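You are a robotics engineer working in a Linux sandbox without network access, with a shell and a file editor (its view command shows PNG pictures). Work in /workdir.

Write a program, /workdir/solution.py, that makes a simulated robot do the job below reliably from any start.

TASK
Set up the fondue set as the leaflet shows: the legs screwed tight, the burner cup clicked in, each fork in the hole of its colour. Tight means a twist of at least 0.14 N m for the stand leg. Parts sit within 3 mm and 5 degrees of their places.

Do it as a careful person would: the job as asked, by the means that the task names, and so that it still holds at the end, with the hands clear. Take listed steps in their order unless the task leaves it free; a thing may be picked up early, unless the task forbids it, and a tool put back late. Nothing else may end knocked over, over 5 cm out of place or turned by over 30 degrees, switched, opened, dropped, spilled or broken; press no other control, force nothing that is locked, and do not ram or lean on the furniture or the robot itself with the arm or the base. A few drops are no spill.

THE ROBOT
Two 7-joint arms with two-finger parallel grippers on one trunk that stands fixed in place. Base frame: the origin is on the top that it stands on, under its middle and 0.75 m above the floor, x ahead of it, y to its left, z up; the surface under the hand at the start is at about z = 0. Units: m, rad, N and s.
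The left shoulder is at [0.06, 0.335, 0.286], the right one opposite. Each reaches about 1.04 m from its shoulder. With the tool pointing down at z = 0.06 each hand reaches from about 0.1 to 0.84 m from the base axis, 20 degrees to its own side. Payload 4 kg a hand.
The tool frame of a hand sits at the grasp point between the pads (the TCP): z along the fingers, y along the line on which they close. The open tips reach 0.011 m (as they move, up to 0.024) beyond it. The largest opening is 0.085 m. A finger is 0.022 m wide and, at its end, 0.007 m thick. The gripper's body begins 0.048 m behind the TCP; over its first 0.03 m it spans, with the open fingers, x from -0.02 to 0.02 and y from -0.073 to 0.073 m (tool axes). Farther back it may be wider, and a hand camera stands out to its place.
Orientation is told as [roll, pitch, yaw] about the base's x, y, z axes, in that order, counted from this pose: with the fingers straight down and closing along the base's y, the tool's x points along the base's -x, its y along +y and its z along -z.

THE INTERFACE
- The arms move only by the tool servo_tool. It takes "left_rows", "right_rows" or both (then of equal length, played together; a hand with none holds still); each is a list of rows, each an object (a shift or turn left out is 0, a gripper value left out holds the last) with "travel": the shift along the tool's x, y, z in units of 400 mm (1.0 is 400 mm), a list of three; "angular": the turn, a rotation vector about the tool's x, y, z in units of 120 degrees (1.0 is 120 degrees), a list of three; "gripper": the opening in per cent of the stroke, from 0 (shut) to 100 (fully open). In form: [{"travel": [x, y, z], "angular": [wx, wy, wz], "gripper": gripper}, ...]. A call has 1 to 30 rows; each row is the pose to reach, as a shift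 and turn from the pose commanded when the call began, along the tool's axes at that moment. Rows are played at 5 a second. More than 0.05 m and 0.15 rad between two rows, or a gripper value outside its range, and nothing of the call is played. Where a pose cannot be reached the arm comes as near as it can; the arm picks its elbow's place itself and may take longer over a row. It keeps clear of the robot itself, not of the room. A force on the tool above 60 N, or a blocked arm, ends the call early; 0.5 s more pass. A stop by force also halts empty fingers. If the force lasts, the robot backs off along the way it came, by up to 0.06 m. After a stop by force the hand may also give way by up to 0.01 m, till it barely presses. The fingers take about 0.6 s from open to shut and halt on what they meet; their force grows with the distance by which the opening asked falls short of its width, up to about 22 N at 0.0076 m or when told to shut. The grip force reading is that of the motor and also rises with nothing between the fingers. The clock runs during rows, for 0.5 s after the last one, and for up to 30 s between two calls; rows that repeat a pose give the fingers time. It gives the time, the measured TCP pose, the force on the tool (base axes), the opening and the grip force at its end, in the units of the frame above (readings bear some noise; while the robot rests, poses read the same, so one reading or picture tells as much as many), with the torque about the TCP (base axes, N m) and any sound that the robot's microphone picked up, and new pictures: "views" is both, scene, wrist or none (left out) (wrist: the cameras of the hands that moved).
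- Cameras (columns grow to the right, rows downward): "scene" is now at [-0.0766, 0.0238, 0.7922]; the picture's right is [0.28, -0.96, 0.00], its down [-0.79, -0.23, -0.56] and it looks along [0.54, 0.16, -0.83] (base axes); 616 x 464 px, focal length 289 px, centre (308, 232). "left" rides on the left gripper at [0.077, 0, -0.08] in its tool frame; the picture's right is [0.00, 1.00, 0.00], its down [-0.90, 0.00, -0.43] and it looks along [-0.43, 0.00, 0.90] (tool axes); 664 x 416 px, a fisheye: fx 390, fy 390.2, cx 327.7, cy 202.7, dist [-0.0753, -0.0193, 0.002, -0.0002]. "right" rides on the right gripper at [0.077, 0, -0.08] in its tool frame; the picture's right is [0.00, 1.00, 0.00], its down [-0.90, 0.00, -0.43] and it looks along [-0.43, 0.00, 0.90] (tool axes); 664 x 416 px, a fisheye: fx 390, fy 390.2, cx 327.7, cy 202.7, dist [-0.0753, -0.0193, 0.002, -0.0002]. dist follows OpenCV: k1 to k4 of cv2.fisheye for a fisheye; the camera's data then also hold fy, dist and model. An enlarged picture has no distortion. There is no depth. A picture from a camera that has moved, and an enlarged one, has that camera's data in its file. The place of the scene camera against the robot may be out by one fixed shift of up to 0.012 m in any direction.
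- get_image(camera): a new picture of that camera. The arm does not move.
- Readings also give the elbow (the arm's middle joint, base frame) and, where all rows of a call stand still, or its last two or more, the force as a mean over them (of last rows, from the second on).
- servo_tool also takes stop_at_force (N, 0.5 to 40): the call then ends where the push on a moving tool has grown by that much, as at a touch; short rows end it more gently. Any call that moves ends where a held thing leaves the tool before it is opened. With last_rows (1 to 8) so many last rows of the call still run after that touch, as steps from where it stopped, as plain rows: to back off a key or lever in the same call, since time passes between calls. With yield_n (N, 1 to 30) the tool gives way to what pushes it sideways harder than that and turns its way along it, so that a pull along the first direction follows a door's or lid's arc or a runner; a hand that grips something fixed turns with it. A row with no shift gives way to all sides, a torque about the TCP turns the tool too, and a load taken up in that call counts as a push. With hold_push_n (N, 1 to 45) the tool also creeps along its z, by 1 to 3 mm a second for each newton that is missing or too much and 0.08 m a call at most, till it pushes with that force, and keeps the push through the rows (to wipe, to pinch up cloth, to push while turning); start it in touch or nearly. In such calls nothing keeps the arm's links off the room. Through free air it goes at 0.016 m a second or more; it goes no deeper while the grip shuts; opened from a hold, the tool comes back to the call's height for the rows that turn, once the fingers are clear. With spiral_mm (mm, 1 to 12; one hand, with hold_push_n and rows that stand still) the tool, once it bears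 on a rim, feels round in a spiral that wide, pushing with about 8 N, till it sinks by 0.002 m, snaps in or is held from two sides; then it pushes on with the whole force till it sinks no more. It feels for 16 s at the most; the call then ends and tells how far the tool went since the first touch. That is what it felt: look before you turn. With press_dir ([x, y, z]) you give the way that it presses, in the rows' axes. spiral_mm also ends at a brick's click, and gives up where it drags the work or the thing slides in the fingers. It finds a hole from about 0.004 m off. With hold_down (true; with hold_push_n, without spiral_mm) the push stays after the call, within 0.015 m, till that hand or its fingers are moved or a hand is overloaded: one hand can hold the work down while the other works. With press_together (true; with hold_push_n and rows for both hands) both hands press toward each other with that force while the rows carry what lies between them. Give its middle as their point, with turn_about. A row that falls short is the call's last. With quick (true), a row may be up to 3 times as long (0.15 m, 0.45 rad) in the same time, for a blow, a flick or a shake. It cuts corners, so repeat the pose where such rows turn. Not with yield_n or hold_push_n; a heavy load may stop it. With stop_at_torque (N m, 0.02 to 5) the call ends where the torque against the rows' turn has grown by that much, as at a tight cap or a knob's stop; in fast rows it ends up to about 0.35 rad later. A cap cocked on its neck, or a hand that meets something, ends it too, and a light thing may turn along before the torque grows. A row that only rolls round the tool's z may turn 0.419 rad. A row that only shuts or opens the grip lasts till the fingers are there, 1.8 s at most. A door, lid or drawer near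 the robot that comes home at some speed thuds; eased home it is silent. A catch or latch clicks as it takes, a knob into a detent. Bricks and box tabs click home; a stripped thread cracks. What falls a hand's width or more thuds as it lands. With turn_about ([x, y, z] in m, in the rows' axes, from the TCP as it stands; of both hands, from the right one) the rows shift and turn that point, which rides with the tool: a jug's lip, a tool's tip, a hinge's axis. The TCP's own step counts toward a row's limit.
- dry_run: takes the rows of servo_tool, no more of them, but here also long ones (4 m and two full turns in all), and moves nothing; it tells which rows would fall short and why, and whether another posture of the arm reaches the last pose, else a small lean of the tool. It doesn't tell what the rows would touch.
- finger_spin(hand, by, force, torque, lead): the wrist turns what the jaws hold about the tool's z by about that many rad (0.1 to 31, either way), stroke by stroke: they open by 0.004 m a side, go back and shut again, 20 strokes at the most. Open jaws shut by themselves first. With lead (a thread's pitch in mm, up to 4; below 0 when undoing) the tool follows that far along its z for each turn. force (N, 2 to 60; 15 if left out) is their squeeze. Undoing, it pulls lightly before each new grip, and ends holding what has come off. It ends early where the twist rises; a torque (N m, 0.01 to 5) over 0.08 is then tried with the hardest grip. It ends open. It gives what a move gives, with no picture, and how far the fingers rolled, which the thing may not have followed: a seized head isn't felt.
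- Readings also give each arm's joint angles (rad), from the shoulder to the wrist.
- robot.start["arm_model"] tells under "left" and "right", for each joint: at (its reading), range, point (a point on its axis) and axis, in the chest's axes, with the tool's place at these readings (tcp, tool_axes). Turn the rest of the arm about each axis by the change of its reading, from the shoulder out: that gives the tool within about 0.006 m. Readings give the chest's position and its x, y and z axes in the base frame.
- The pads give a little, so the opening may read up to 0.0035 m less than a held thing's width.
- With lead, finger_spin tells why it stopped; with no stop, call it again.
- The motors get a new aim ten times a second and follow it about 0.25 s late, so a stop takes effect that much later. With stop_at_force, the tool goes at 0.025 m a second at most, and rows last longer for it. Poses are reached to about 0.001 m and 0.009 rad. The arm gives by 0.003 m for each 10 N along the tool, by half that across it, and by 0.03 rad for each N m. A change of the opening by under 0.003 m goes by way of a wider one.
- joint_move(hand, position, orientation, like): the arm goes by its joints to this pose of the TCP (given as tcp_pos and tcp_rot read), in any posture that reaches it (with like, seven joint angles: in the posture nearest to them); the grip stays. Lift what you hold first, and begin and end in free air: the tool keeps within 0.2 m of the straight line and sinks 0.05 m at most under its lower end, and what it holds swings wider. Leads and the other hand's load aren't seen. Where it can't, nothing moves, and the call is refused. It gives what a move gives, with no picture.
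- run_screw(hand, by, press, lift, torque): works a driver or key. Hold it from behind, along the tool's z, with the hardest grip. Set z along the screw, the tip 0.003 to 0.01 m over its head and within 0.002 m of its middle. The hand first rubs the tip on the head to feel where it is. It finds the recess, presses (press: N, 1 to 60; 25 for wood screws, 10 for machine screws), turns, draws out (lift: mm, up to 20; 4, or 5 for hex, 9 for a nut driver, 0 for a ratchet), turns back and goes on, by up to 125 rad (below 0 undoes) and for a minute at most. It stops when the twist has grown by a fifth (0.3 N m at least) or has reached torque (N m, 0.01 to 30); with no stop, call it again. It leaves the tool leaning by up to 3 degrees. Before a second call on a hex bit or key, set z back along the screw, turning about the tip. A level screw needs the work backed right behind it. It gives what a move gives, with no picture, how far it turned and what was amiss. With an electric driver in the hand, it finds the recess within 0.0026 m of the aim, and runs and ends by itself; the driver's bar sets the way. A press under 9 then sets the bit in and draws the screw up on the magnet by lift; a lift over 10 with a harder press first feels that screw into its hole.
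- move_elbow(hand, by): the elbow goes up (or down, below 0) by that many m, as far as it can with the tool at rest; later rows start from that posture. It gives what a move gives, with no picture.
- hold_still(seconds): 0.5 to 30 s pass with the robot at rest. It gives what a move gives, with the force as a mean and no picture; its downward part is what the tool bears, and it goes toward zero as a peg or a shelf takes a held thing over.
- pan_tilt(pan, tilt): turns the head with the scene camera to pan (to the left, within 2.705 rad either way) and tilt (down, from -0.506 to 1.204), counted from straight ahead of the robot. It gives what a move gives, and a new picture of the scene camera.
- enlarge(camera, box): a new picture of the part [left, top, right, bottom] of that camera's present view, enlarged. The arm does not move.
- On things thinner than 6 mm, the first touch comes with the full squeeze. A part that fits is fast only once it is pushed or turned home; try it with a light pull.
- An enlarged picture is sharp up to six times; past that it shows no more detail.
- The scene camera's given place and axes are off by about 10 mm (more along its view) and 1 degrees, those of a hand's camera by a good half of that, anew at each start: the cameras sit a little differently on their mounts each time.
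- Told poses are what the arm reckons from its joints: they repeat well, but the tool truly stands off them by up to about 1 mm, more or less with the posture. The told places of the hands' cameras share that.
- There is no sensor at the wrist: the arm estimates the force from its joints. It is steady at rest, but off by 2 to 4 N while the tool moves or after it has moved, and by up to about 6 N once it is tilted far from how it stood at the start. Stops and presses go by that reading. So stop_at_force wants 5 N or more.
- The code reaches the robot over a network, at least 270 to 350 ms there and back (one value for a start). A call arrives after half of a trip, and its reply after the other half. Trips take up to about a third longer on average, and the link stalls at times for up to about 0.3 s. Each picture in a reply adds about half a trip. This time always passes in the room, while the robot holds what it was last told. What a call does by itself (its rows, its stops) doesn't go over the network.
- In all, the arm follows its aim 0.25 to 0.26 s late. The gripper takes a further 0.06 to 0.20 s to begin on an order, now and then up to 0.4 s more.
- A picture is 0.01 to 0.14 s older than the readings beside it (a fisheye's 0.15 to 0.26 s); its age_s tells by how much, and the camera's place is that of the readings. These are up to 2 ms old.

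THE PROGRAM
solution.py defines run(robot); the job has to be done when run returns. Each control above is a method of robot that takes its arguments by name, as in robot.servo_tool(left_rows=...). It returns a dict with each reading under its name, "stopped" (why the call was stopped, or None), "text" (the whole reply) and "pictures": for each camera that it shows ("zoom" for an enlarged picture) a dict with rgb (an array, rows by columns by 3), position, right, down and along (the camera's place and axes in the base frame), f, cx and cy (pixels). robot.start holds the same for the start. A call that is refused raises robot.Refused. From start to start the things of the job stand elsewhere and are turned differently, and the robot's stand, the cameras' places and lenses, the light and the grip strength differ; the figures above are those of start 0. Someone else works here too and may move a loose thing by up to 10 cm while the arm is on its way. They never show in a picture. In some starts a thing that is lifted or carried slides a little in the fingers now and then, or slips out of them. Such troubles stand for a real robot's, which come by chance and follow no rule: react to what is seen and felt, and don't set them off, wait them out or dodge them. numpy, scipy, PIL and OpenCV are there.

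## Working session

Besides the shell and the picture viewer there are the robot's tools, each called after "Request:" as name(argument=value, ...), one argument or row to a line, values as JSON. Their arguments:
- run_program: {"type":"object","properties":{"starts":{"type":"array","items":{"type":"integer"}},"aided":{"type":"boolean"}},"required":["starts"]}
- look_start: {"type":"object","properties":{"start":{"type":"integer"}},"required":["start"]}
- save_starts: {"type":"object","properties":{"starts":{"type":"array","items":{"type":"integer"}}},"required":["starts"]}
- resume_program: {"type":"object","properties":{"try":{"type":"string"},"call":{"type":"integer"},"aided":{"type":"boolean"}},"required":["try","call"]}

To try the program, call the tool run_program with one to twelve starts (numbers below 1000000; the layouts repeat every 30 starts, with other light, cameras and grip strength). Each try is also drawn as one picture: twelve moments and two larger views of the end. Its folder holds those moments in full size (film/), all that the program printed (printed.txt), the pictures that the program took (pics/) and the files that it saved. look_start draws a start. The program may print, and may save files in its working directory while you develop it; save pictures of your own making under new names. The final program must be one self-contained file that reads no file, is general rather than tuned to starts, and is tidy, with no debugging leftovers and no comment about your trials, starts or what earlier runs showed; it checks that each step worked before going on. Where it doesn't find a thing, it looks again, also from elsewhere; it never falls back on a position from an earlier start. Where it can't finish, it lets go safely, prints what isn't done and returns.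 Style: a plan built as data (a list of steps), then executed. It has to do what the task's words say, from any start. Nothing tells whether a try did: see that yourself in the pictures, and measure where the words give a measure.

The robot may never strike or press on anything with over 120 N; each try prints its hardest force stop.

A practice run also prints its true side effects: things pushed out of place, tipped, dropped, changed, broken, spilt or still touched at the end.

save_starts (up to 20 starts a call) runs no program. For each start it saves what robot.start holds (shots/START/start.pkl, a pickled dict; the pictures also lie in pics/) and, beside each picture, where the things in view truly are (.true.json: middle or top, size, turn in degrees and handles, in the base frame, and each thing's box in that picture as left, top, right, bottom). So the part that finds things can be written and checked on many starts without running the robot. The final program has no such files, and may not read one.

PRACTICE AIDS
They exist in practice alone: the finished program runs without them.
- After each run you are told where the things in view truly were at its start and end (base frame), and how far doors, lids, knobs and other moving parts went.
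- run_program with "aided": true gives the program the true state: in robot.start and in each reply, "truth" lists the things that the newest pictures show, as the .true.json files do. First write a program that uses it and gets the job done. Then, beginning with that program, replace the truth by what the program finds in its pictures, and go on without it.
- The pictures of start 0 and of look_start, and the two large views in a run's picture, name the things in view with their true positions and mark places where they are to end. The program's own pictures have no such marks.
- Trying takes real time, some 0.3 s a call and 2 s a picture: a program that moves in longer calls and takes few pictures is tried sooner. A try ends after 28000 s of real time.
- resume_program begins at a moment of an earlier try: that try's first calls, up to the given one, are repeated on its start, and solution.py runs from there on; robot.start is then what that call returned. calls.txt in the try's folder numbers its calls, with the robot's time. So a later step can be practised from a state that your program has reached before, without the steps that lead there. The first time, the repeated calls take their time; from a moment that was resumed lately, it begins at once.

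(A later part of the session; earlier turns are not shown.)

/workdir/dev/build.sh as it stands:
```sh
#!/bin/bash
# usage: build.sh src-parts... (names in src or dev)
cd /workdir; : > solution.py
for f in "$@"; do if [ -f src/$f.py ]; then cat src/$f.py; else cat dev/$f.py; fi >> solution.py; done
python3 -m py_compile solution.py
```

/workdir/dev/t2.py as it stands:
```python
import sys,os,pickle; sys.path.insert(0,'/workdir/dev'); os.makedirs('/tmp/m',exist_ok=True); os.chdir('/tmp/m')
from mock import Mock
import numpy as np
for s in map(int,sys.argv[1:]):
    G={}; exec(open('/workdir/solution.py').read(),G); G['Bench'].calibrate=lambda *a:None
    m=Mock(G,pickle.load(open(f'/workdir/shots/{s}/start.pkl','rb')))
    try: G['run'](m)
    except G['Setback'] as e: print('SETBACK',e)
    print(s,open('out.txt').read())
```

```bash
cd /workdir && dev/build.sh a_base a2_outline b_parts c_vision d_hand e_plan f_bench logger x2 && python3 dev/t2.py 0 3 29 10 2>&1 | cut -c1-200
```

```text
0 board True [0.405  0.1304 0.     0.     0.     0.0173]
parked right [ 0.0005 -0.2297  0.0051  1.297  -0.0037  1.0742  1.5759]
left 0.5 300 [299.5 199.5] None [0.405  0.1304 0.     0.     0.     0.0173] [0. 0. 0. 0. 0. 0.] 9.8
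left 0.5 300 [299.5 199.5] None [0.405  0.1304 0.     0.     0.     0.0173] [0. 0. 0. 0. 0. 0.] 20.3
left 0.47 0.47 0.5 tilt 0.0 28.8
left 0.16 0.49 0.5 tilt 0.0 35.0
left 0.16 0.21 0.7 tilt 0.0 44.9
parked left [ 0.0005 -0.2299  0.0045  1.2973 -0.0031  1.0741 -1.5664]
right 0.6 300 [299.5 199.5] None [0.405  0.1304 0.     0.     0.     0.0173] [0. 0. 0. 0. 0. 0.] 57.6
right 0.5 300 [299.5 199.5] None [0.405  0.1304 0.     0.     0.     0.0173] [0. 0. 0. 0. 0. 0.] 68.1
right 0.47 -0.29 0.5 tilt 0.0 76.2
right 0.16 -0.31 0.5 tilt 0.0 82.6
right 0.16 -0.03 0.6 tilt 0.0 90.0
parked right [ 0.0006 -0.2298  0.0052  1.2972 -0.0038  1.0741  0.0052]
cpu 1.256633349

3 board True [ 0.3859 -0.1657  0.      0.      0.      0.006 ]
parked right [ 0.0005 -0.2299  0.0044  1.2973 -0.0031  1.0741 -1.5664]
left 1.1 300 [299.5 199.5] None [ 0.3859 -0.1657  0.      0.      0.      0.006 ] [0. 0. 0. 0. 0. 0.] 9.7
left 1.2 300 [299.5 199.5] None [ 0.3859 -0.1657  0.      0.      0.      0.006 ] [0. 0. 0. 0. 0. 0.] 25.0
left 0.47 0.17 0.6 tilt 0.0 33.0
left 0.16 0.19 0.5 tilt 0.0 39.2
left 0.16 -0.09 0.5 tilt 0.0 45.2
parked left [ 0.0005 -0.2295  0.0053  1.2967 -0.0037  1.0743  0.0052]
right 0.5 300 [299.5 199.5] None [ 0.3859 -0.1657  0.      0.      0.      0.006 ] [0. 0. 0. 0. 0. 0.] 59.9
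right 0.5 300 [299.5 199.5] None [ 0.3859 -0.1657  0.      0.      0.      0.006 ] [0. 0. 0. 0. 0. 0.] 70.4
right 0.47 -0.59 0.6 tilt 0.0 78.9
right 0.16 -0.61 0.5 tilt 0.0 85.1
right 0.16 -0.33 0.6 tilt 0.0 93.1
parked right [ 0.0005 -0.2298  0.0045  1.2971 -0.0032  1.0742  0.0044]
cpu 2.039904699

29 board True [ 0.3501  0.1902  0.      0.      0.     -0.012 ]
parked right [ 0.0005 -0.2298  0.0045  1.2973 -0.0032  1.0741  1.5753]
left 0.6 300 [299.5 199.5] None [ 0.3501  0.1902  0.      0.      0.     -0.012 ] [0. 0. 0. 0. 0. 0.] 10.5
left 0.5 300 [299.5 199.5] None [ 0.3501  0.1902  0.      0.      0.     -0.012 ] [0. 0. 0. 0. 0. 0.] 21.0
left 0.47 0.53 0.6 tilt 0.0 29.7
left 0.16 0.55 0.5 tilt 0.0 36.0
left 0.16 0.27 0.7 tilt 0.0 45.3
parked left [ 0.0004 -0.2296  0.0048  1.2968 -0.0034  1.0743  0.0049]
right 0.6 300 [299.5 199.5] None [ 0.3501  0.1902  0.      0.      0.     -0.012 ] [0. 0. 0. 0. 0. 0.] 59.8
right 0.5 300 [299.5 199.5] None [ 0.3501  0.1902  0.      0.      0.     -0.012 ] [0. 0. 0. 0. 0. 0.] 70.3
right 0.47 -0.23 0.5 tilt 0.0 78.4
right 0.16 -0.25 1.0 tilt 0.0 85.0
right 0.16 0.03 0.8 tilt 0.0 95.8
parked right [ 0.0004 -0.2297  0.0045  1.2972 -0.0032  1.0742  0.0045]
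cpu 2.865741859

10 board True [ 0.3784 -0.1574  0.      0.      0.      0.0143]
parked right [ 0.0005 -0.2297  0.0045  1.2967 -0.0031  1.0744 -1.5664]
left 0.9 300 [299.5 199.5] None [ 0.3784 -0.1574  0.      0.      0.      0.0143] [0. 0. 0. 0. 0. 0.] 9.3
left 0.9 300 [299.5 199.5] None [ 0.3784 -0.1574  0.      0.      0.      0.0143] [0. 0. 0. 0. 0. 0.] 19.8
left 0.47 0.18 0.5 tilt 0.0 27.5
left 0.16 0.2 0.5 tilt 0.0 33.7
left 0.16 -0.08 0.5 tilt 0.0 39.8
parked left [ 0.0005 -0.23    0.005   1.2972 -0.0035  1.0742  1.5759]
right 0.5 300 [299.5 199.5] None [ 0.3784 -0.1574  0.      0.      0.      0.0143] [0. 0. 0. 0. 0. 0.] 54.5
right 0.5 300 [299.5 199.5] None [ 0.3784 -0.1574  0.      0.      0.      0.0143] [0. 0. 0. 0. 0. 0.] 65.0
right 0.47 -0.58 0.6 tilt 0.0 73.5
right 0.16 -0.6 0.5 tilt 0.0 79.7
right 0.16 -0.32 0.6 tilt 0.0 87.9
parked right [ 0.0003 -0.2298  0.004   1.297  -0.0028  1.0743  0.004 ]
cpu 3.645739789
```

Request:
run_program(
  starts=[0,3,5,8,10,12,16,19,20,24,27,29],
  aided=true,
)

```text
start 0: the program ran to its end; ended at 70 s after 32 calls; force stops 0; side effects: none; picture: runs/016_start0/film.png
truly, at the start (base frame, m): red fondue fork middle [0.408, -0.187, 0.022], turned -91.0 degrees; yellow fondue fork middle [0.41, -0.091, 0.022], turned -91.0 degrees; green fondue fork middle [0.408, -0.251, 0.022], turned -91.0 degrees; blue fondue fork middle [0.409, -0.155, 0.022], turned -91.0 degrees; white fondue fork middle [0.409, -0.123, 0.022], turned -91.0 degrees; purple fondue fork middle [0.408, -0.219, 0.022], turned -91.0 degrees; fuel tin middle [0.202, -0.28, 0.019], turned -106.0 degrees; burner damper middle [0.325, -0.333, 0.009], turned 170.0 degrees; pot ring middle [0.224, 0.389, 0.008],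 turned -107.0 degrees; fondue pot middle [0.448, 0.371, 0.031], turned 86.0 degrees; dip crock middle [0.203, 0.604, 0.029], turned -19.0 degrees; fondue lid middle [0.463, -0.372, 0.019], turned -114.0 degrees; stand leg middle [0.113, 0.142, 0.047], turned 44.0 degrees; stand leg middle [0.219, 0.053, 0.047], turned -103.0 degrees; stand leg middle [0.255, -0.129, 0.047], turned -86.0 degrees; burner cup middle [0.135, 0.069, 0.012], turned 46.0 degrees
truly, at the end (base frame, m): red fondue fork middle [0.408, -0.187, 0.022], turned -91.0 degrees; yellow fondue fork middle [0.41, -0.091, 0.022], turned -91.0 degrees; green fondue fork middle [0.408, -0.251, 0.022], turned -91.0 degrees; blue fondue fork middle [0.409, -0.155, 0.022], turned -91.0 degrees; white fondue fork middle [0.409, -0.123, 0.022], turned -91.0 degrees; purple fondue fork middle [0.408, -0.219, 0.022], turned -91.0 degrees; fuel tin middle [0.202, -0.28, 0.019], turned -106.0 degrees; burner damper middle [0.325, -0.333, 0.009], turned 170.0 degrees; pot ring middle [0.224, 0.389, 0.008], turned -107.0 degrees; fondue pot middle [0.448, 0.371, 0.031], turned 86.0 degrees; dip crock middle [0.203, 0.604, 0.029], turned -19.0 degrees; fondue lid middle [0.463, -0.372, 0.019], turned -114.0 degrees; stand leg middle [0.113, 0.142, 0.047], turned 44.0 degrees; stand leg middle [0.219, 0.053, 0.047], turned -103.0 degrees; stand leg middle [0.255, -0.129, 0.047], turned -86.0 degrees; burner cup middle [0.135, 0.069, 0.012], turned 46.0 degrees

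start 3: the program ran to its end; ended at 65 s after 31 calls; force stops 0; side effects: none; picture: runs/016_start3/film.png
truly, at the start (base frame, m): red fondue fork middle [0.448, -0.504, 0.022], turned -89.0 degrees; yellow fondue fork middle [0.446, -0.408, 0.022], turned -89.0 degrees; green fondue fork middle [0.449, -0.568, 0.022], turned -89.0 degrees; blue fondue fork middle [0.447, -0.472, 0.022], turned -89.0 degrees; white fondue fork middle [0.447, -0.44, 0.022], turned -89.0 degrees; purple fondue fork middle [0.448, -0.536, 0.022], turned -89.0 degrees; fuel tin middle [0.19, -0.364, 0.019], turned -53.0 degrees; burner damper middle [0.43, -0.709, 0.009], turned -1.0 degrees; pot ring middle [0.287, 0.062, 0.008], turned -85.0 degrees; fondue pot middle [0.456, 0.081, 0.031], turned 82.0 degrees; dip crock middle [0.208, 0.238, 0.029], turned 23.0 degrees; fondue lid middle [0.12, -0.528, 0.019], turned 34.0 degrees; stand leg middle [0.137, 0.001, 0.047], turned 54.0 degrees; stand leg middle [0.172, -0.127, 0.047], turned 77.0 degrees; stand leg middle [0.204, -0.231, 0.047], turned -90.0 degrees; burner cup middle [0.283, -0.427, 0.012], turned 39.0 degrees
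truly, at the end (base frame, m): red fondue fork middle [0.448, -0.504, 0.022], turned -89.0 degrees; yellow fondue fork middle [0.446, -0.408, 0.022], turned -89.0 degrees; green fondue fork middle [0.449, -0.568, 0.022], turned -89.0 degrees; blue fondue fork middle [0.447, -0.472, 0.022], turned -89.0 degrees; white fondue fork middle [0.447, -0.44, 0.022], turned -89.0 degrees; purple fondue fork middle [0.448, -0.536, 0.022], turned -89.0 degrees; fuel tin middle [0.19, -0.364, 0.019], turned -53.0 degrees; burner damper middle [0.43, -0.709, 0.009], turned -1.0 degrees; pot ring middle [0.287, 0.062, 0.008], turned -85.0 degrees; fondue pot middle [0.456, 0.081, 0.031], turned 82.0 degrees; dip crock middle [0.208, 0.238, 0.029], turned 23.0 degrees; stand leg middle [0.137, 0.001, 0.047], turned 54.0 degrees; stand leg middle [0.172, -0.127, 0.047], turned 77.0 degrees; stand leg middle [0.204, -0.231, 0.047], turned -90.0 degrees; burner cup middle [0.283, -0.427, 0.012], turned 39.0 degrees

start 5: the program ran to its end; ended at 71 s after 32 calls; force stops 0; side effects: none; picture: runs/016_start5/film.png
truly, at the start (base frame, m): red fondue fork middle [0.411, -0.373, 0.022], turned -101.0 degrees; yellow fondue fork middle [0.429, -0.279, 0.022], turned -101.0 degrees; green fondue fork middle [0.398, -0.436, 0.022], turned -101.0 degrees; blue fondue fork middle [0.417, -0.341, 0.022], turned -101.0 degrees; white fondue fork middle [0.423, -0.31, 0.022], turned -101.0 degrees; purple fondue fork middle [0.405, -0.404, 0.022], turned -101.0 degrees; fuel tin middle [0.198, -0.321, 0.019], turned 105.0 degrees; burner damper middle [0.28, -0.271, 0.009], turned 81.0 degrees; pot ring middle [0.312, 0.229, 0.008], turned 0.0 degrees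; fondue pot middle [0.47, 0.246, 0.031], turned 88.0 degrees; dip crock middle [0.303, 0.403, 0.029], turned -1.0 degrees; fondue lid middle [0.436, -0.559, 0.019], turned -100.0 degrees; stand leg middle [0.073, -0.058, 0.047], turned 29.0 degrees; stand leg middle [0.135, 0.038, 0.047], turned 142.0 degrees; stand leg middle [0.126, -0.099, 0.047], turned 151.0 degrees; burner cup middle [0.048, -0.228, 0.012], turned -32.0 degrees
truly, at the end (base frame, m): red fondue fork middle [0.411, -0.373, 0.022], turned -101.0 degrees; yellow fondue fork middle [0.429, -0.279, 0.022], turned -101.0 degrees; green fondue fork middle [0.398, -0.436, 0.022], turned -101.0 degrees; blue fondue fork middle [0.417, -0.341, 0.022], turned -101.0 degrees; white fondue fork middle [0.423, -0.31, 0.022], turned -101.0 degrees; purple fondue fork middle [0.405, -0.404, 0.022], turned -101.0 degrees; fuel tin middle [0.198, -0.321, 0.019], turned 105.0 degrees; burner damper middle [0.28, -0.271, 0.009], turned 81.0 degrees; pot ring middle [0.312, 0.229, 0.008], turned 0.0 degrees; fondue pot middle [0.47, 0.246, 0.031], turned 88.0 degrees; dip crock middle [0.303, 0.403, 0.029], turned -1.0 degrees; fondue lid middle [0.436, -0.559, 0.019], turned -100.0 degrees; stand leg middle [0.073, -0.058, 0.047], turned 29.0 degrees; stand leg middle [0.135, 0.038, 0.047], turned 142.0 degrees; stand leg middle [0.126, -0.099, 0.047], turned 151.0 degrees; burner cup middle [0.048, -0.228, 0.012], turned -32.0 degrees

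start 8: the program ran to its end; ended at 70 s after 32 calls; force stops 0; side effects: none; picture: runs/016_start8/film.png
truly, at the start (base frame, m): red fondue fork middle [0.366, -0.228, 0.022], turned -78.0 degrees; yellow fondue fork middle [0.346, -0.134, 0.022], turned -78.0 degrees; green fondue fork middle [0.379, -0.291, 0.022], turned -78.0 degrees; blue fondue fork middle [0.359, -0.197, 0.022], turned -78.0 degrees; white fondue fork middle [0.353, -0.165, 0.022], turned -78.0 degrees; purple fondue fork middle [0.372, -0.26, 0.022], turned -78.0 degrees; fuel tin middle [0.571, -0.327, 0.019], turned -68.0 degrees; burner damper middle [0.153, -0.05, 0.009], turned -141.0 degrees; pot ring middle [0.298, 0.37, 0.008], turned -90.0 degrees; fondue pot middle [0.478, 0.425, 0.031], turned 80.0 degrees; dip crock middle [0.144, 0.476, 0.029], turned 176.0 degrees; fondue lid middle [0.334, -0.42, 0.019], turned -76.0 degrees; stand leg middle [0.151, 0.295, 0.047], turned 138.0 degrees; stand leg middle [0.175, 0.116, 0.047], turned -73.0 degrees; stand leg middle [0.245, 0.036, 0.047], turned -5.0 degrees; burner cup middle [0.168, -0.259, 0.012], turned -169.0 degrees
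truly, at the end (base frame, m): red fondue fork middle [0.366, -0.228, 0.022], turned -78.0 degrees; yellow fondue fork middle [0.346, -0.134, 0.022], turned -78.0 degrees; green fondue fork middle [0.379, -0.291, 0.022], turned -78.0 degrees; blue fondue fork middle [0.359, -0.197, 0.022], turned -78.0 degrees; white fondue fork middle [0.353, -0.165, 0.022], turned -78.0 degrees; purple fondue fork middle [0.372, -0.26, 0.022], turned -78.0 degrees; fuel tin middle [0.571, -0.327, 0.019], turned -68.0 degrees; burner damper middle [0.153, -0.05, 0.009], turned -141.0 degrees; pot ring middle [0.298, 0.37, 0.008], turned -90.0 degrees; fondue pot middle [0.478, 0.425, 0.031], turned 80.0 degrees; dip crock middle [0.144, 0.476, 0.029], turned 176.0 degrees; fondue lid middle [0.334, -0.42, 0.019], turned -76.0 degrees; stand leg middle [0.151, 0.295, 0.047], turned 138.0 degrees; stand leg middle [0.175, 0.116, 0.047], turned -73.0 degrees; stand leg middle [0.245, 0.036, 0.047], turned -5.0 degrees; burner cup middle [0.168, -0.259, 0.012], turned -169.0 degrees

start 10: the program ran to its end; ended at 64 s after 31 calls; force stops 0; side effects: none; picture: runs/016_start10/film.png
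truly, at the start (base frame, m): red fondue fork middle [0.401, -0.491, 0.022], turned -90.0 degrees; yellow fondue fork middle [0.401, -0.395, 0.022], turned -90.0 degrees; green fondue fork middle [0.402, -0.555, 0.022], turned -90.0 degrees; blue fondue fork middle [0.401, -0.459, 0.022], turned -90.0 degrees; white fondue fork middle [0.401, -0.427, 0.022], turned -90.0 degrees; purple fondue fork middle [0.402, -0.523, 0.022], turned -90.0 degrees; fuel tin middle [0.151, -0.552, 0.019], turned 123.0 degrees; burner damper middle [0.619, -0.597, 0.009], turned 80.0 degrees; pot ring middle [0.152, 0.093, 0.008], turned 12.0 degrees; fondue pot middle [0.437, 0.112, 0.031], turned 91.0 degrees; dip crock middle [0.282, 0.304, 0.029], turned -92.0 degrees; fondue lid middle [0.29, -0.698, 0.019], turned -1.0 degrees; stand leg middle [0.225, -0.234, 0.047], turned 117.0 degrees; stand leg middle [0.164, -0.319, 0.047], turned 39.0 degrees; stand leg middle [0.231, -0.299, 0.047], turned -16.0 degrees; burner cup middle [0.166, -0.394, 0.012], turned 156.0 degrees
truly, at the end (base frame, m): red fondue fork middle [0.401, -0.491, 0.022], turned -90.0 degrees; yellow fondue fork middle [0.401, -0.395, 0.022], turned -90.0 degrees; green fondue fork middle [0.402, -0.555, 0.022], turned -90.0 degrees; blue fondue fork middle [0.401, -0.459, 0.022], turned -90.0 degrees; white fondue fork middle [0.401, -0.427, 0.022], turned -90.0 degrees; purple fondue fork middle [0.402, -0.523, 0.022], turned -90.0 degrees; fuel tin middle [0.151, -0.552, 0.019], turned 123.0 degrees; burner damper middle [0.619, -0.597, 0.009], turned 80.0 degrees; pot ring middle [0.152, 0.093, 0.008], turned 12.0 degrees; fondue pot middle [0.437, 0.112, 0.031], turned 91.0 degrees; dip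 crock middle [0.282, 0.304, 0.029], turned -92.0 degrees; fondue lid middle [0.29, -0.698, 0.019], turned -1.0 degrees; stand leg middle [0.225, -0.234, 0.047], turned 117.0 degrees; stand leg middle [0.164, -0.319, 0.047], turned 39.0 degrees; stand leg middle [0.231, -0.299, 0.047], turned -16.0 degrees; burner cup middle [0.166, -0.394, 0.012], turned 156.0 degrees

start 12: the program ran to its end; ended at 66 s after 31 calls; force stops 0; side effects: none; picture: runs/016_start12/film.png
truly, at the start (base frame, m): red fondue fork middle [0.402, -0.381, 0.022], turned -90.0 degrees; yellow fondue fork middle [0.402, -0.285, 0.022], turned -90.0 degrees; green fondue fork middle [0.402, -0.445, 0.022], turned -90.0 degrees; blue fondue fork middle [0.402, -0.349, 0.022], turned -90.0 degrees; white fondue fork middle [0.402, -0.317, 0.022], turned -90.0 degrees; purple fondue fork middle [0.402, -0.413, 0.022], turned -90.0 degrees; fuel tin middle [0.072, -0.219, 0.019], turned -116.0 degrees; burner damper middle [0.551, -0.532, 0.009], turned -173.0 degrees; pot ring middle [0.223, 0.159, 0.008], turned 61.0 degrees; fondue pot middle [0.472, 0.172, 0.031], turned 90.0 degrees; dip crock middle [0.39, 0.401, 0.029], turned -163.0 degrees; fondue lid middle [0.263, -0.565, 0.019], turned -160.0 degrees; stand leg middle [0.214, 0.305, 0.047], turned -42.0 degrees; stand leg middle [0.273, -0.326, 0.047], turned -77.0 degrees; stand leg middle [0.227, -0.121, 0.047], turned 179.0 degrees; burner cup middle [0.231, -0.211, 0.012], turned -177.0 degrees
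truly, at the end (base frame, m): red fondue fork middle [0.402, -0.381, 0.022], turned -90.0 degrees; yellow fondue fork middle [0.402, -0.285, 0.022], turned -90.0 degrees; green fondue fork middle [0.402, -0.445, 0.022], turned -90.0 degrees; blue fondue fork middle [0.402, -0.349, 0.022], turned -90.0 degrees; white fondue fork middle [0.402, -0.317, 0.022], turned -90.0 degrees; purple fondue fork middle [0.402, -0.413, 0.022], turned -90.0 degrees; fuel tin middle [0.072, -0.219, 0.019], turned -116.0 degrees; burner damper middle [0.551, -0.532, 0.009], turned -173.0 degrees; pot ring middle [0.223, 0.159, 0.008], turned 61.0 degrees; fondue pot middle [0.472, 0.172, 0.031], turned 90.0 degrees; dip crock middle [0.39, 0.401, 0.029], turned -163.0 degrees; fondue lid middle [0.263, -0.565, 0.019], turned -160.0 degrees; stand leg middle [0.214, 0.305, 0.047], turned -42.0 degrees; stand leg middle [0.273, -0.326, 0.047], turned -77.0 degrees; stand leg middle [0.227, -0.121, 0.047], turned 179.0 degrees; burner cup middle [0.231, -0.211, 0.012], turned -177.0 degrees

start 16: the program ran to its end; ended at 72 s after 32 calls; force stops 0; side effects: none; picture: runs/016_start16/film.png
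truly, at the start (base frame, m): red fondue fork middle [0.377, -0.241, 0.022], turned -90.0 degrees; yellow fondue fork middle [0.377, -0.145, 0.022], turned -90.0 degrees; green fondue fork middle [0.377, -0.305, 0.022], turned -90.0 degrees; blue fondue fork middle [0.377, -0.209, 0.022], turned -90.0 degrees; white fondue fork middle [0.377, -0.177, 0.022], turned -90.0 degrees; purple fondue fork middle [0.377, -0.273, 0.022], turned -90.0 degrees; fuel tin middle [0.178, -0.2, 0.019], turned 154.0 degrees; burner damper middle [0.164, -0.027, 0.009], turned 42.0 degrees; pot ring middle [0.257, 0.354, 0.008], turned 91.0 degrees; fondue pot middle [0.41, 0.324, 0.031], turned 84.0 degrees; dip crock middle [0.165, 0.517, 0.029], turned 90.0 degrees; fondue lid middle [0.191, -0.4, 0.019], turned -7.0 degrees; stand leg middle [0.164, 0.215, 0.047], turned 95.0 degrees; stand leg middle [0.145, 0.071, 0.047], turned -157.0 degrees; stand leg middle [0.043, 0.223, 0.047], turned -159.0 degrees; burner cup middle [0.317, -0.414, 0.012], turned -81.0 degrees
truly, at the end (base frame, m): red fondue fork middle [0.377, -0.241, 0.022], turned -90.0 degrees; yellow fondue fork middle [0.377, -0.145, 0.022], turned -90.0 degrees; green fondue fork middle [0.377, -0.305, 0.022], turned -90.0 degrees; blue fondue fork middle [0.377, -0.209, 0.022], turned -90.0 degrees; white fondue fork middle [0.377, -0.177, 0.022], turned -90.0 degrees; purple fondue fork middle [0.377, -0.273, 0.022], turned -90.0 degrees; fuel tin middle [0.178, -0.2, 0.019], turned 154.0 degrees; burner damper middle [0.164, -0.027, 0.009], turned 42.0 degrees; pot ring middle [0.257, 0.354, 0.008], turned 91.0 degrees; fondue pot middle [0.41, 0.324, 0.031], turned 84.0 degrees; dip crock middle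 [0.165, 0.517, 0.029], turned 90.0 degrees; fondue lid middle [0.191, -0.4, 0.019], turned -7.0 degrees; stand leg middle [0.164, 0.215, 0.047], turned 95.0 degrees; stand leg middle [0.145, 0.071, 0.047], turned -157.0 degrees; stand leg middle [0.043, 0.223, 0.047], turned -159.0 degrees; burner cup middle [0.317, -0.414, 0.012], turned -81.0 degrees

start 19: the program ran to its end; ended at 71 s after 32 calls; force stops 0; side effects: none; picture: runs/016_start19/film.png
truly, at the start (base frame, m): red fondue fork middle [0.4, -0.27, 0.022], turned -87.0 degrees; yellow fondue fork middle [0.394, -0.174, 0.022], turned -87.0 degrees; green fondue fork middle [0.404, -0.334, 0.022], turned -87.0 degrees; blue fondue fork middle [0.398, -0.238, 0.022], turned -87.0 degrees; white fondue fork middle [0.396, -0.206, 0.022], turned -87.0 degrees; purple fondue fork middle [0.402, -0.302, 0.022], turned -87.0 degrees; fuel tin middle [0.19, -0.084, 0.019], turned -93.0 degrees; burner damper middle [0.455, -0.41, 0.009], turned 71.0 degrees; pot ring middle [0.019, 0.166, 0.008], turned -151.0 degrees; fondue pot middle [0.418, 0.345, 0.031], turned 83.0 degrees; dip crock middle [0.204, 0.499, 0.029], turned -179.0 degrees; fondue lid middle [0.171, -0.467, 0.019], turned -180.0 degrees; stand leg middle [0.219, 0.304, 0.047], turned -38.0 degrees; stand leg middle [0.268, 0.264, 0.047], turned -177.0 degrees; stand leg middle [0.208, 0.361, 0.047], turned 84.0 degrees; burner cup middle [0.167, 0.022, 0.012], turned 7.0 degrees
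truly, at the end (base frame, m): red fondue fork middle [0.4, -0.27, 0.022], turned -87.0 degrees; yellow fondue fork middle [0.394, -0.174, 0.022], turned -87.0 degrees; green fondue fork middle [0.404, -0.334, 0.022], turned -87.0 degrees; blue fondue fork middle [0.398, -0.238, 0.022], turned -87.0 degrees; white fondue fork middle [0.396, -0.206, 0.022], turned -87.0 degrees; purple fondue fork middle [0.402, -0.302, 0.022], turned -87.0 degrees; fuel tin middle [0.19, -0.084, 0.019], turned -93.0 degrees; burner damper middle [0.455, -0.41, 0.009], turned 71.0 degrees; pot ring middle [0.019, 0.166, 0.008], turned -151.0 degrees; fondue pot middle [0.418, 0.345, 0.031], turned 83.0 degrees; dip crock middle [0.204, 0.499, 0.029], turned -179.0 degrees; fondue lid middle [0.171, -0.467, 0.019], turned -180.0 degrees; stand leg middle [0.219, 0.304, 0.047], turned -38.0 degrees; stand leg middle [0.268, 0.264, 0.047], turned -177.0 degrees; stand leg middle [0.208, 0.361, 0.047], turned 84.0 degrees; burner cup middle [0.167, 0.022, 0.012], turned 7.0 degrees

start 20: the program ran to its end; ended at 69 s after 32 calls; force stops 0; side effects: none; picture: runs/016_start20/film.png
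truly, at the start (base frame, m): red fondue fork middle [0.331, -0.388, 0.022], turned -97.0 degrees; yellow fondue fork middle [0.343, -0.293, 0.022], turned -97.0 degrees; green fondue fork middle [0.322, -0.452, 0.022], turned -97.0 degrees; blue fondue fork middle [0.335, -0.356, 0.022], turned -97.0 degrees; white fondue fork middle [0.339, -0.325, 0.022], turned -97.0 degrees; purple fondue fork middle [0.327, -0.42, 0.022], turned -97.0 degrees; fuel tin middle [0.18, -0.36, 0.019], turned -123.0 degrees; burner damper middle [0.033, -0.2, 0.009], turned 69.0 degrees; pot ring middle [0.278, 0.25, 0.008], turned -81.0 degrees; fondue pot middle [0.489, 0.365, 0.031], turned 102.0 degrees; dip crock middle [0.223, 0.431, 0.029], turned -79.0 degrees; fondue lid middle [0.14, -0.486, 0.019], turned -11.0 degrees; stand leg middle [0.131, -0.101, 0.047], turned 117.0 degrees; stand leg middle [0.138, 0.193, 0.047], turned -120.0 degrees; stand leg middle [0.143, 0.296, 0.047], turned 34.0 degrees; burner cup middle [0.096, 0.04, 0.012], turned -92.0 degrees
truly, at the end (base frame, m): red fondue fork middle [0.331, -0.388, 0.022], turned -97.0 degrees; yellow fondue fork middle [0.343, -0.293, 0.022], turned -97.0 degrees; green fondue fork middle [0.322, -0.452, 0.022], turned -97.0 degrees; blue fondue fork middle [0.335, -0.356, 0.022], turned -97.0 degrees; white fondue fork middle [0.339, -0.325, 0.022], turned -97.0 degrees; purple fondue fork middle [0.327, -0.42, 0.022], turned -97.0 degrees; fuel tin middle [0.18, -0.36, 0.019], turned -123.0 degrees; burner damper middle [0.033, -0.2, 0.009], turned 69.0 degrees; pot ring middle [0.278, 0.25, 0.008], turned -81.0 degrees; fondue pot middle [0.489, 0.365, 0.031], turned 102.0 degrees; dip crock middle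 [0.223, 0.431, 0.029], turned -79.0 degrees; fondue lid middle [0.14, -0.486, 0.019], turned -11.0 degrees; stand leg middle [0.131, -0.101, 0.047], turned 117.0 degrees; stand leg middle [0.138, 0.193, 0.047], turned -120.0 degrees; stand leg middle [0.143, 0.296, 0.047], turned 34.0 degrees; burner cup middle [0.096, 0.04, 0.012], turned -92.0 degrees

start 24: the program ran to its end; ended at 67 s after 32 calls; force stops 0; side effects: none; picture: runs/016_start24/film.png
truly, at the start (base frame, m): red fondue fork middle [0.398, -0.232, 0.022], turned -126.0 degrees; yellow fondue fork middle [0.455, -0.154, 0.022], turned -126.0 degrees; green fondue fork middle [0.361, -0.283, 0.022], turned -126.0 degrees; blue fondue fork middle [0.417, -0.206, 0.022], turned -126.0 degrees; white fondue fork middle [0.436, -0.18, 0.022], turned -126.0 degrees; purple fondue fork middle [0.379, -0.258, 0.022], turned -126.0 degrees; fuel tin middle [0.169, 0.016, 0.019], turned 51.0 degrees; burner damper middle [0.191, -0.125, 0.009], turned 66.0 degrees; pot ring middle [0.365, 0.368, 0.008], turned -90.0 degrees; fondue pot middle [0.542, 0.503, 0.031], turned 67.0 degrees; dip crock middle [0.244, 0.548, 0.029], turned -39.0 degrees; fondue lid middle [0.331, -0.434, 0.019], turned -90.0 degrees; stand leg middle [0.197, 0.099, 0.047], turned -66.0 degrees; stand leg middle [0.071, 0.208, 0.047], turned -92.0 degrees; stand leg middle [0.173, 0.311, 0.047], turned -101.0 degrees; burner cup middle [0.086, -0.218, 0.012], turned -173.0 degrees
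truly, at the end (base frame, m): red fondue fork middle [0.398, -0.232, 0.022], turned -126.0 degrees; yellow fondue fork middle [0.455, -0.154, 0.022], turned -126.0 degrees; green fondue fork middle [0.361, -0.283, 0.022], turned -126.0 degrees; blue fondue fork middle [0.417, -0.206, 0.022], turned -126.0 degrees; white fondue fork middle [0.436, -0.18, 0.022], turned -126.0 degrees; purple fondue fork middle [0.379, -0.258, 0.022], turned -126.0 degrees; fuel tin middle [0.169, 0.016, 0.019], turned 51.0 degrees; burner damper middle [0.191, -0.125, 0.009], turned 66.0 degrees; pot ring middle [0.365, 0.368, 0.008], turned -90.0 degrees; fondue pot middle [0.542, 0.503, 0.031], turned 67.0 degrees; dip crock middle [0.244, 0.548, 0.029], turned -39.0 degrees; fondue lid middle [0.331, -0.434, 0.019], turned -90.0 degrees; stand leg middle [0.197, 0.099, 0.047], turned -66.0 degrees; stand leg middle [0.071, 0.208, 0.047], turned -92.0 degrees; stand leg middle [0.173, 0.311, 0.047], turned -101.0 degrees; burner cup middle [0.086, -0.218, 0.012], turned -173.0 degrees

start 27: the program ran to its end; ended at 70 s after 32 calls; force stops 0; side effects: none; picture: runs/016_start27/film.png
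truly, at the start (base frame, m): red fondue fork middle [0.403, -0.286, 0.022], turned -89.0 degrees; yellow fondue fork middle [0.401, -0.19, 0.022], turned -89.0 degrees; green fondue fork middle [0.405, -0.35, 0.022], turned -89.0 degrees; blue fondue fork middle [0.402, -0.254, 0.022], turned -89.0 degrees; white fondue fork middle [0.402, -0.222, 0.022], turned -89.0 degrees; purple fondue fork middle [0.404, -0.318, 0.022], turned -89.0 degrees; fuel tin middle [0.265, -0.262, 0.019], turned -116.0 degrees; burner damper middle [0.101, -0.138, 0.009], turned -134.0 degrees; pot ring middle [0.316, 0.243, 0.008], turned 4.0 degrees; fondue pot middle [0.507, 0.368, 0.031], turned 107.0 degrees; dip crock middle [0.305, 0.46, 0.029], turned -91.0 degrees; fondue lid middle [0.442, -0.472, 0.019], turned -161.0 degrees; stand leg middle [0.204, 0.165, 0.047], turned -160.0 degrees; stand leg middle [0.161, 0.244, 0.047], turned -158.0 degrees; stand leg middle [0.123, -0.031, 0.047], turned 148.0 degrees; burner cup middle [0.157, -0.272, 0.012], turned -56.0 degrees
truly, at the end (base frame, m): red fondue fork middle [0.403, -0.286, 0.022], turned -89.0 degrees; yellow fondue fork middle [0.401, -0.19, 0.022], turned -89.0 degrees; green fondue fork middle [0.405, -0.35, 0.022], turned -89.0 degrees; blue fondue fork middle [0.402, -0.254, 0.022], turned -89.0 degrees; white fondue fork middle [0.402, -0.222, 0.022], turned -89.0 degrees; purple fondue fork middle [0.404, -0.318, 0.022], turned -89.0 degrees; fuel tin middle [0.265, -0.262, 0.019], turned -116.0 degrees; burner damper middle [0.101, -0.138, 0.009], turned -134.0 degrees; pot ring middle [0.316, 0.243, 0.008], turned 4.0 degrees; fondue pot middle [0.507, 0.368, 0.031], turned 107.0 degrees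; dip crock middle [0.305, 0.46, 0.029], turned -91.0 degrees; fondue lid middle [0.442, -0.472, 0.019], turned -161.0 degrees; stand leg middle [0.204, 0.165, 0.047], turned -160.0 degrees; stand leg middle [0.161, 0.244, 0.047], turned -158.0 degrees; stand leg middle [0.123, -0.031, 0.047], turned 148.0 degrees; burner cup middle [0.157, -0.272, 0.012], turned -56.0 degrees

start 29: the program ran to its end; ended at 75 s after 33 calls; force stops 0; side effects: none; picture: runs/016_start29/film.png
truly, at the start (base frame, m): red fondue fork middle [0.375, -0.168, 0.022], turned -95.0 degrees; yellow fondue fork middle [0.383, -0.072, 0.022], turned -95.0 degrees; green fondue fork middle [0.369, -0.232, 0.022], turned -95.0 degrees; blue fondue fork middle [0.377, -0.136, 0.022], turned -95.0 degrees; white fondue fork middle [0.38, -0.104, 0.022], turned -95.0 degrees; purple fondue fork middle [0.372, -0.2, 0.022], turned -95.0 degrees; fuel tin middle [0.136, -0.134, 0.019], turned 16.0 degrees; burner damper middle [0.217, -0.124, 0.009], turned -26.0 degrees; pot ring middle [0.14, 0.521, 0.008], turned 49.0 degrees; fondue pot middle [0.405, 0.433, 0.031], turned 69.0 degrees; dip crock middle [0.352, 0.641, 0.029], turned 160.0 degrees; fondue lid middle [0.197, -0.309, 0.019], turned 12.0 degrees; stand leg middle [0.132, 0.246, 0.047], turned 112.0 degrees; stand leg middle [0.082, 0.164, 0.047], turned -158.0 degrees; stand leg middle [0.198, 0.008, 0.047], turned 174.0 degrees; burner cup middle [0.32, -0.376, 0.012], turned -72.0 degrees
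truly, at the end (base frame, m): red fondue fork middle [0.375, -0.168, 0.022], turned -95.0 degrees; yellow fondue fork middle [0.383, -0.072, 0.022], turned -95.0 degrees; green fondue fork middle [0.369, -0.232, 0.022], turned -95.0 degrees; blue fondue fork middle [0.377, -0.136, 0.022], turned -95.0 degrees; white fondue fork middle [0.38, -0.104, 0.022], turned -95.0 degrees; purple fondue fork middle [0.372, -0.2, 0.022], turned -95.0 degrees; fuel tin middle [0.136, -0.134, 0.019], turned 16.0 degrees; burner damper middle [0.217, -0.124, 0.009], turned -26.0 degrees; pot ring middle [0.14, 0.521, 0.008], turned 49.0 degrees; fondue pot middle [0.405, 0.433, 0.031], turned 69.0 degrees; dip crock middle [0.352, 0.641, 0.029], turned 160.0 degrees; fondue lid middle [0.197, -0.309, 0.019], turned 12.0 degrees; stand leg middle [0.132, 0.246, 0.047], turned 112.0 degrees; stand leg middle [0.082, 0.164, 0.047], turned -158.0 degrees; stand leg middle [0.198, 0.008, 0.047], turned 174.0 degrees; burner cup middle [0.32, -0.376, 0.012], turned -72.0 degrees
```

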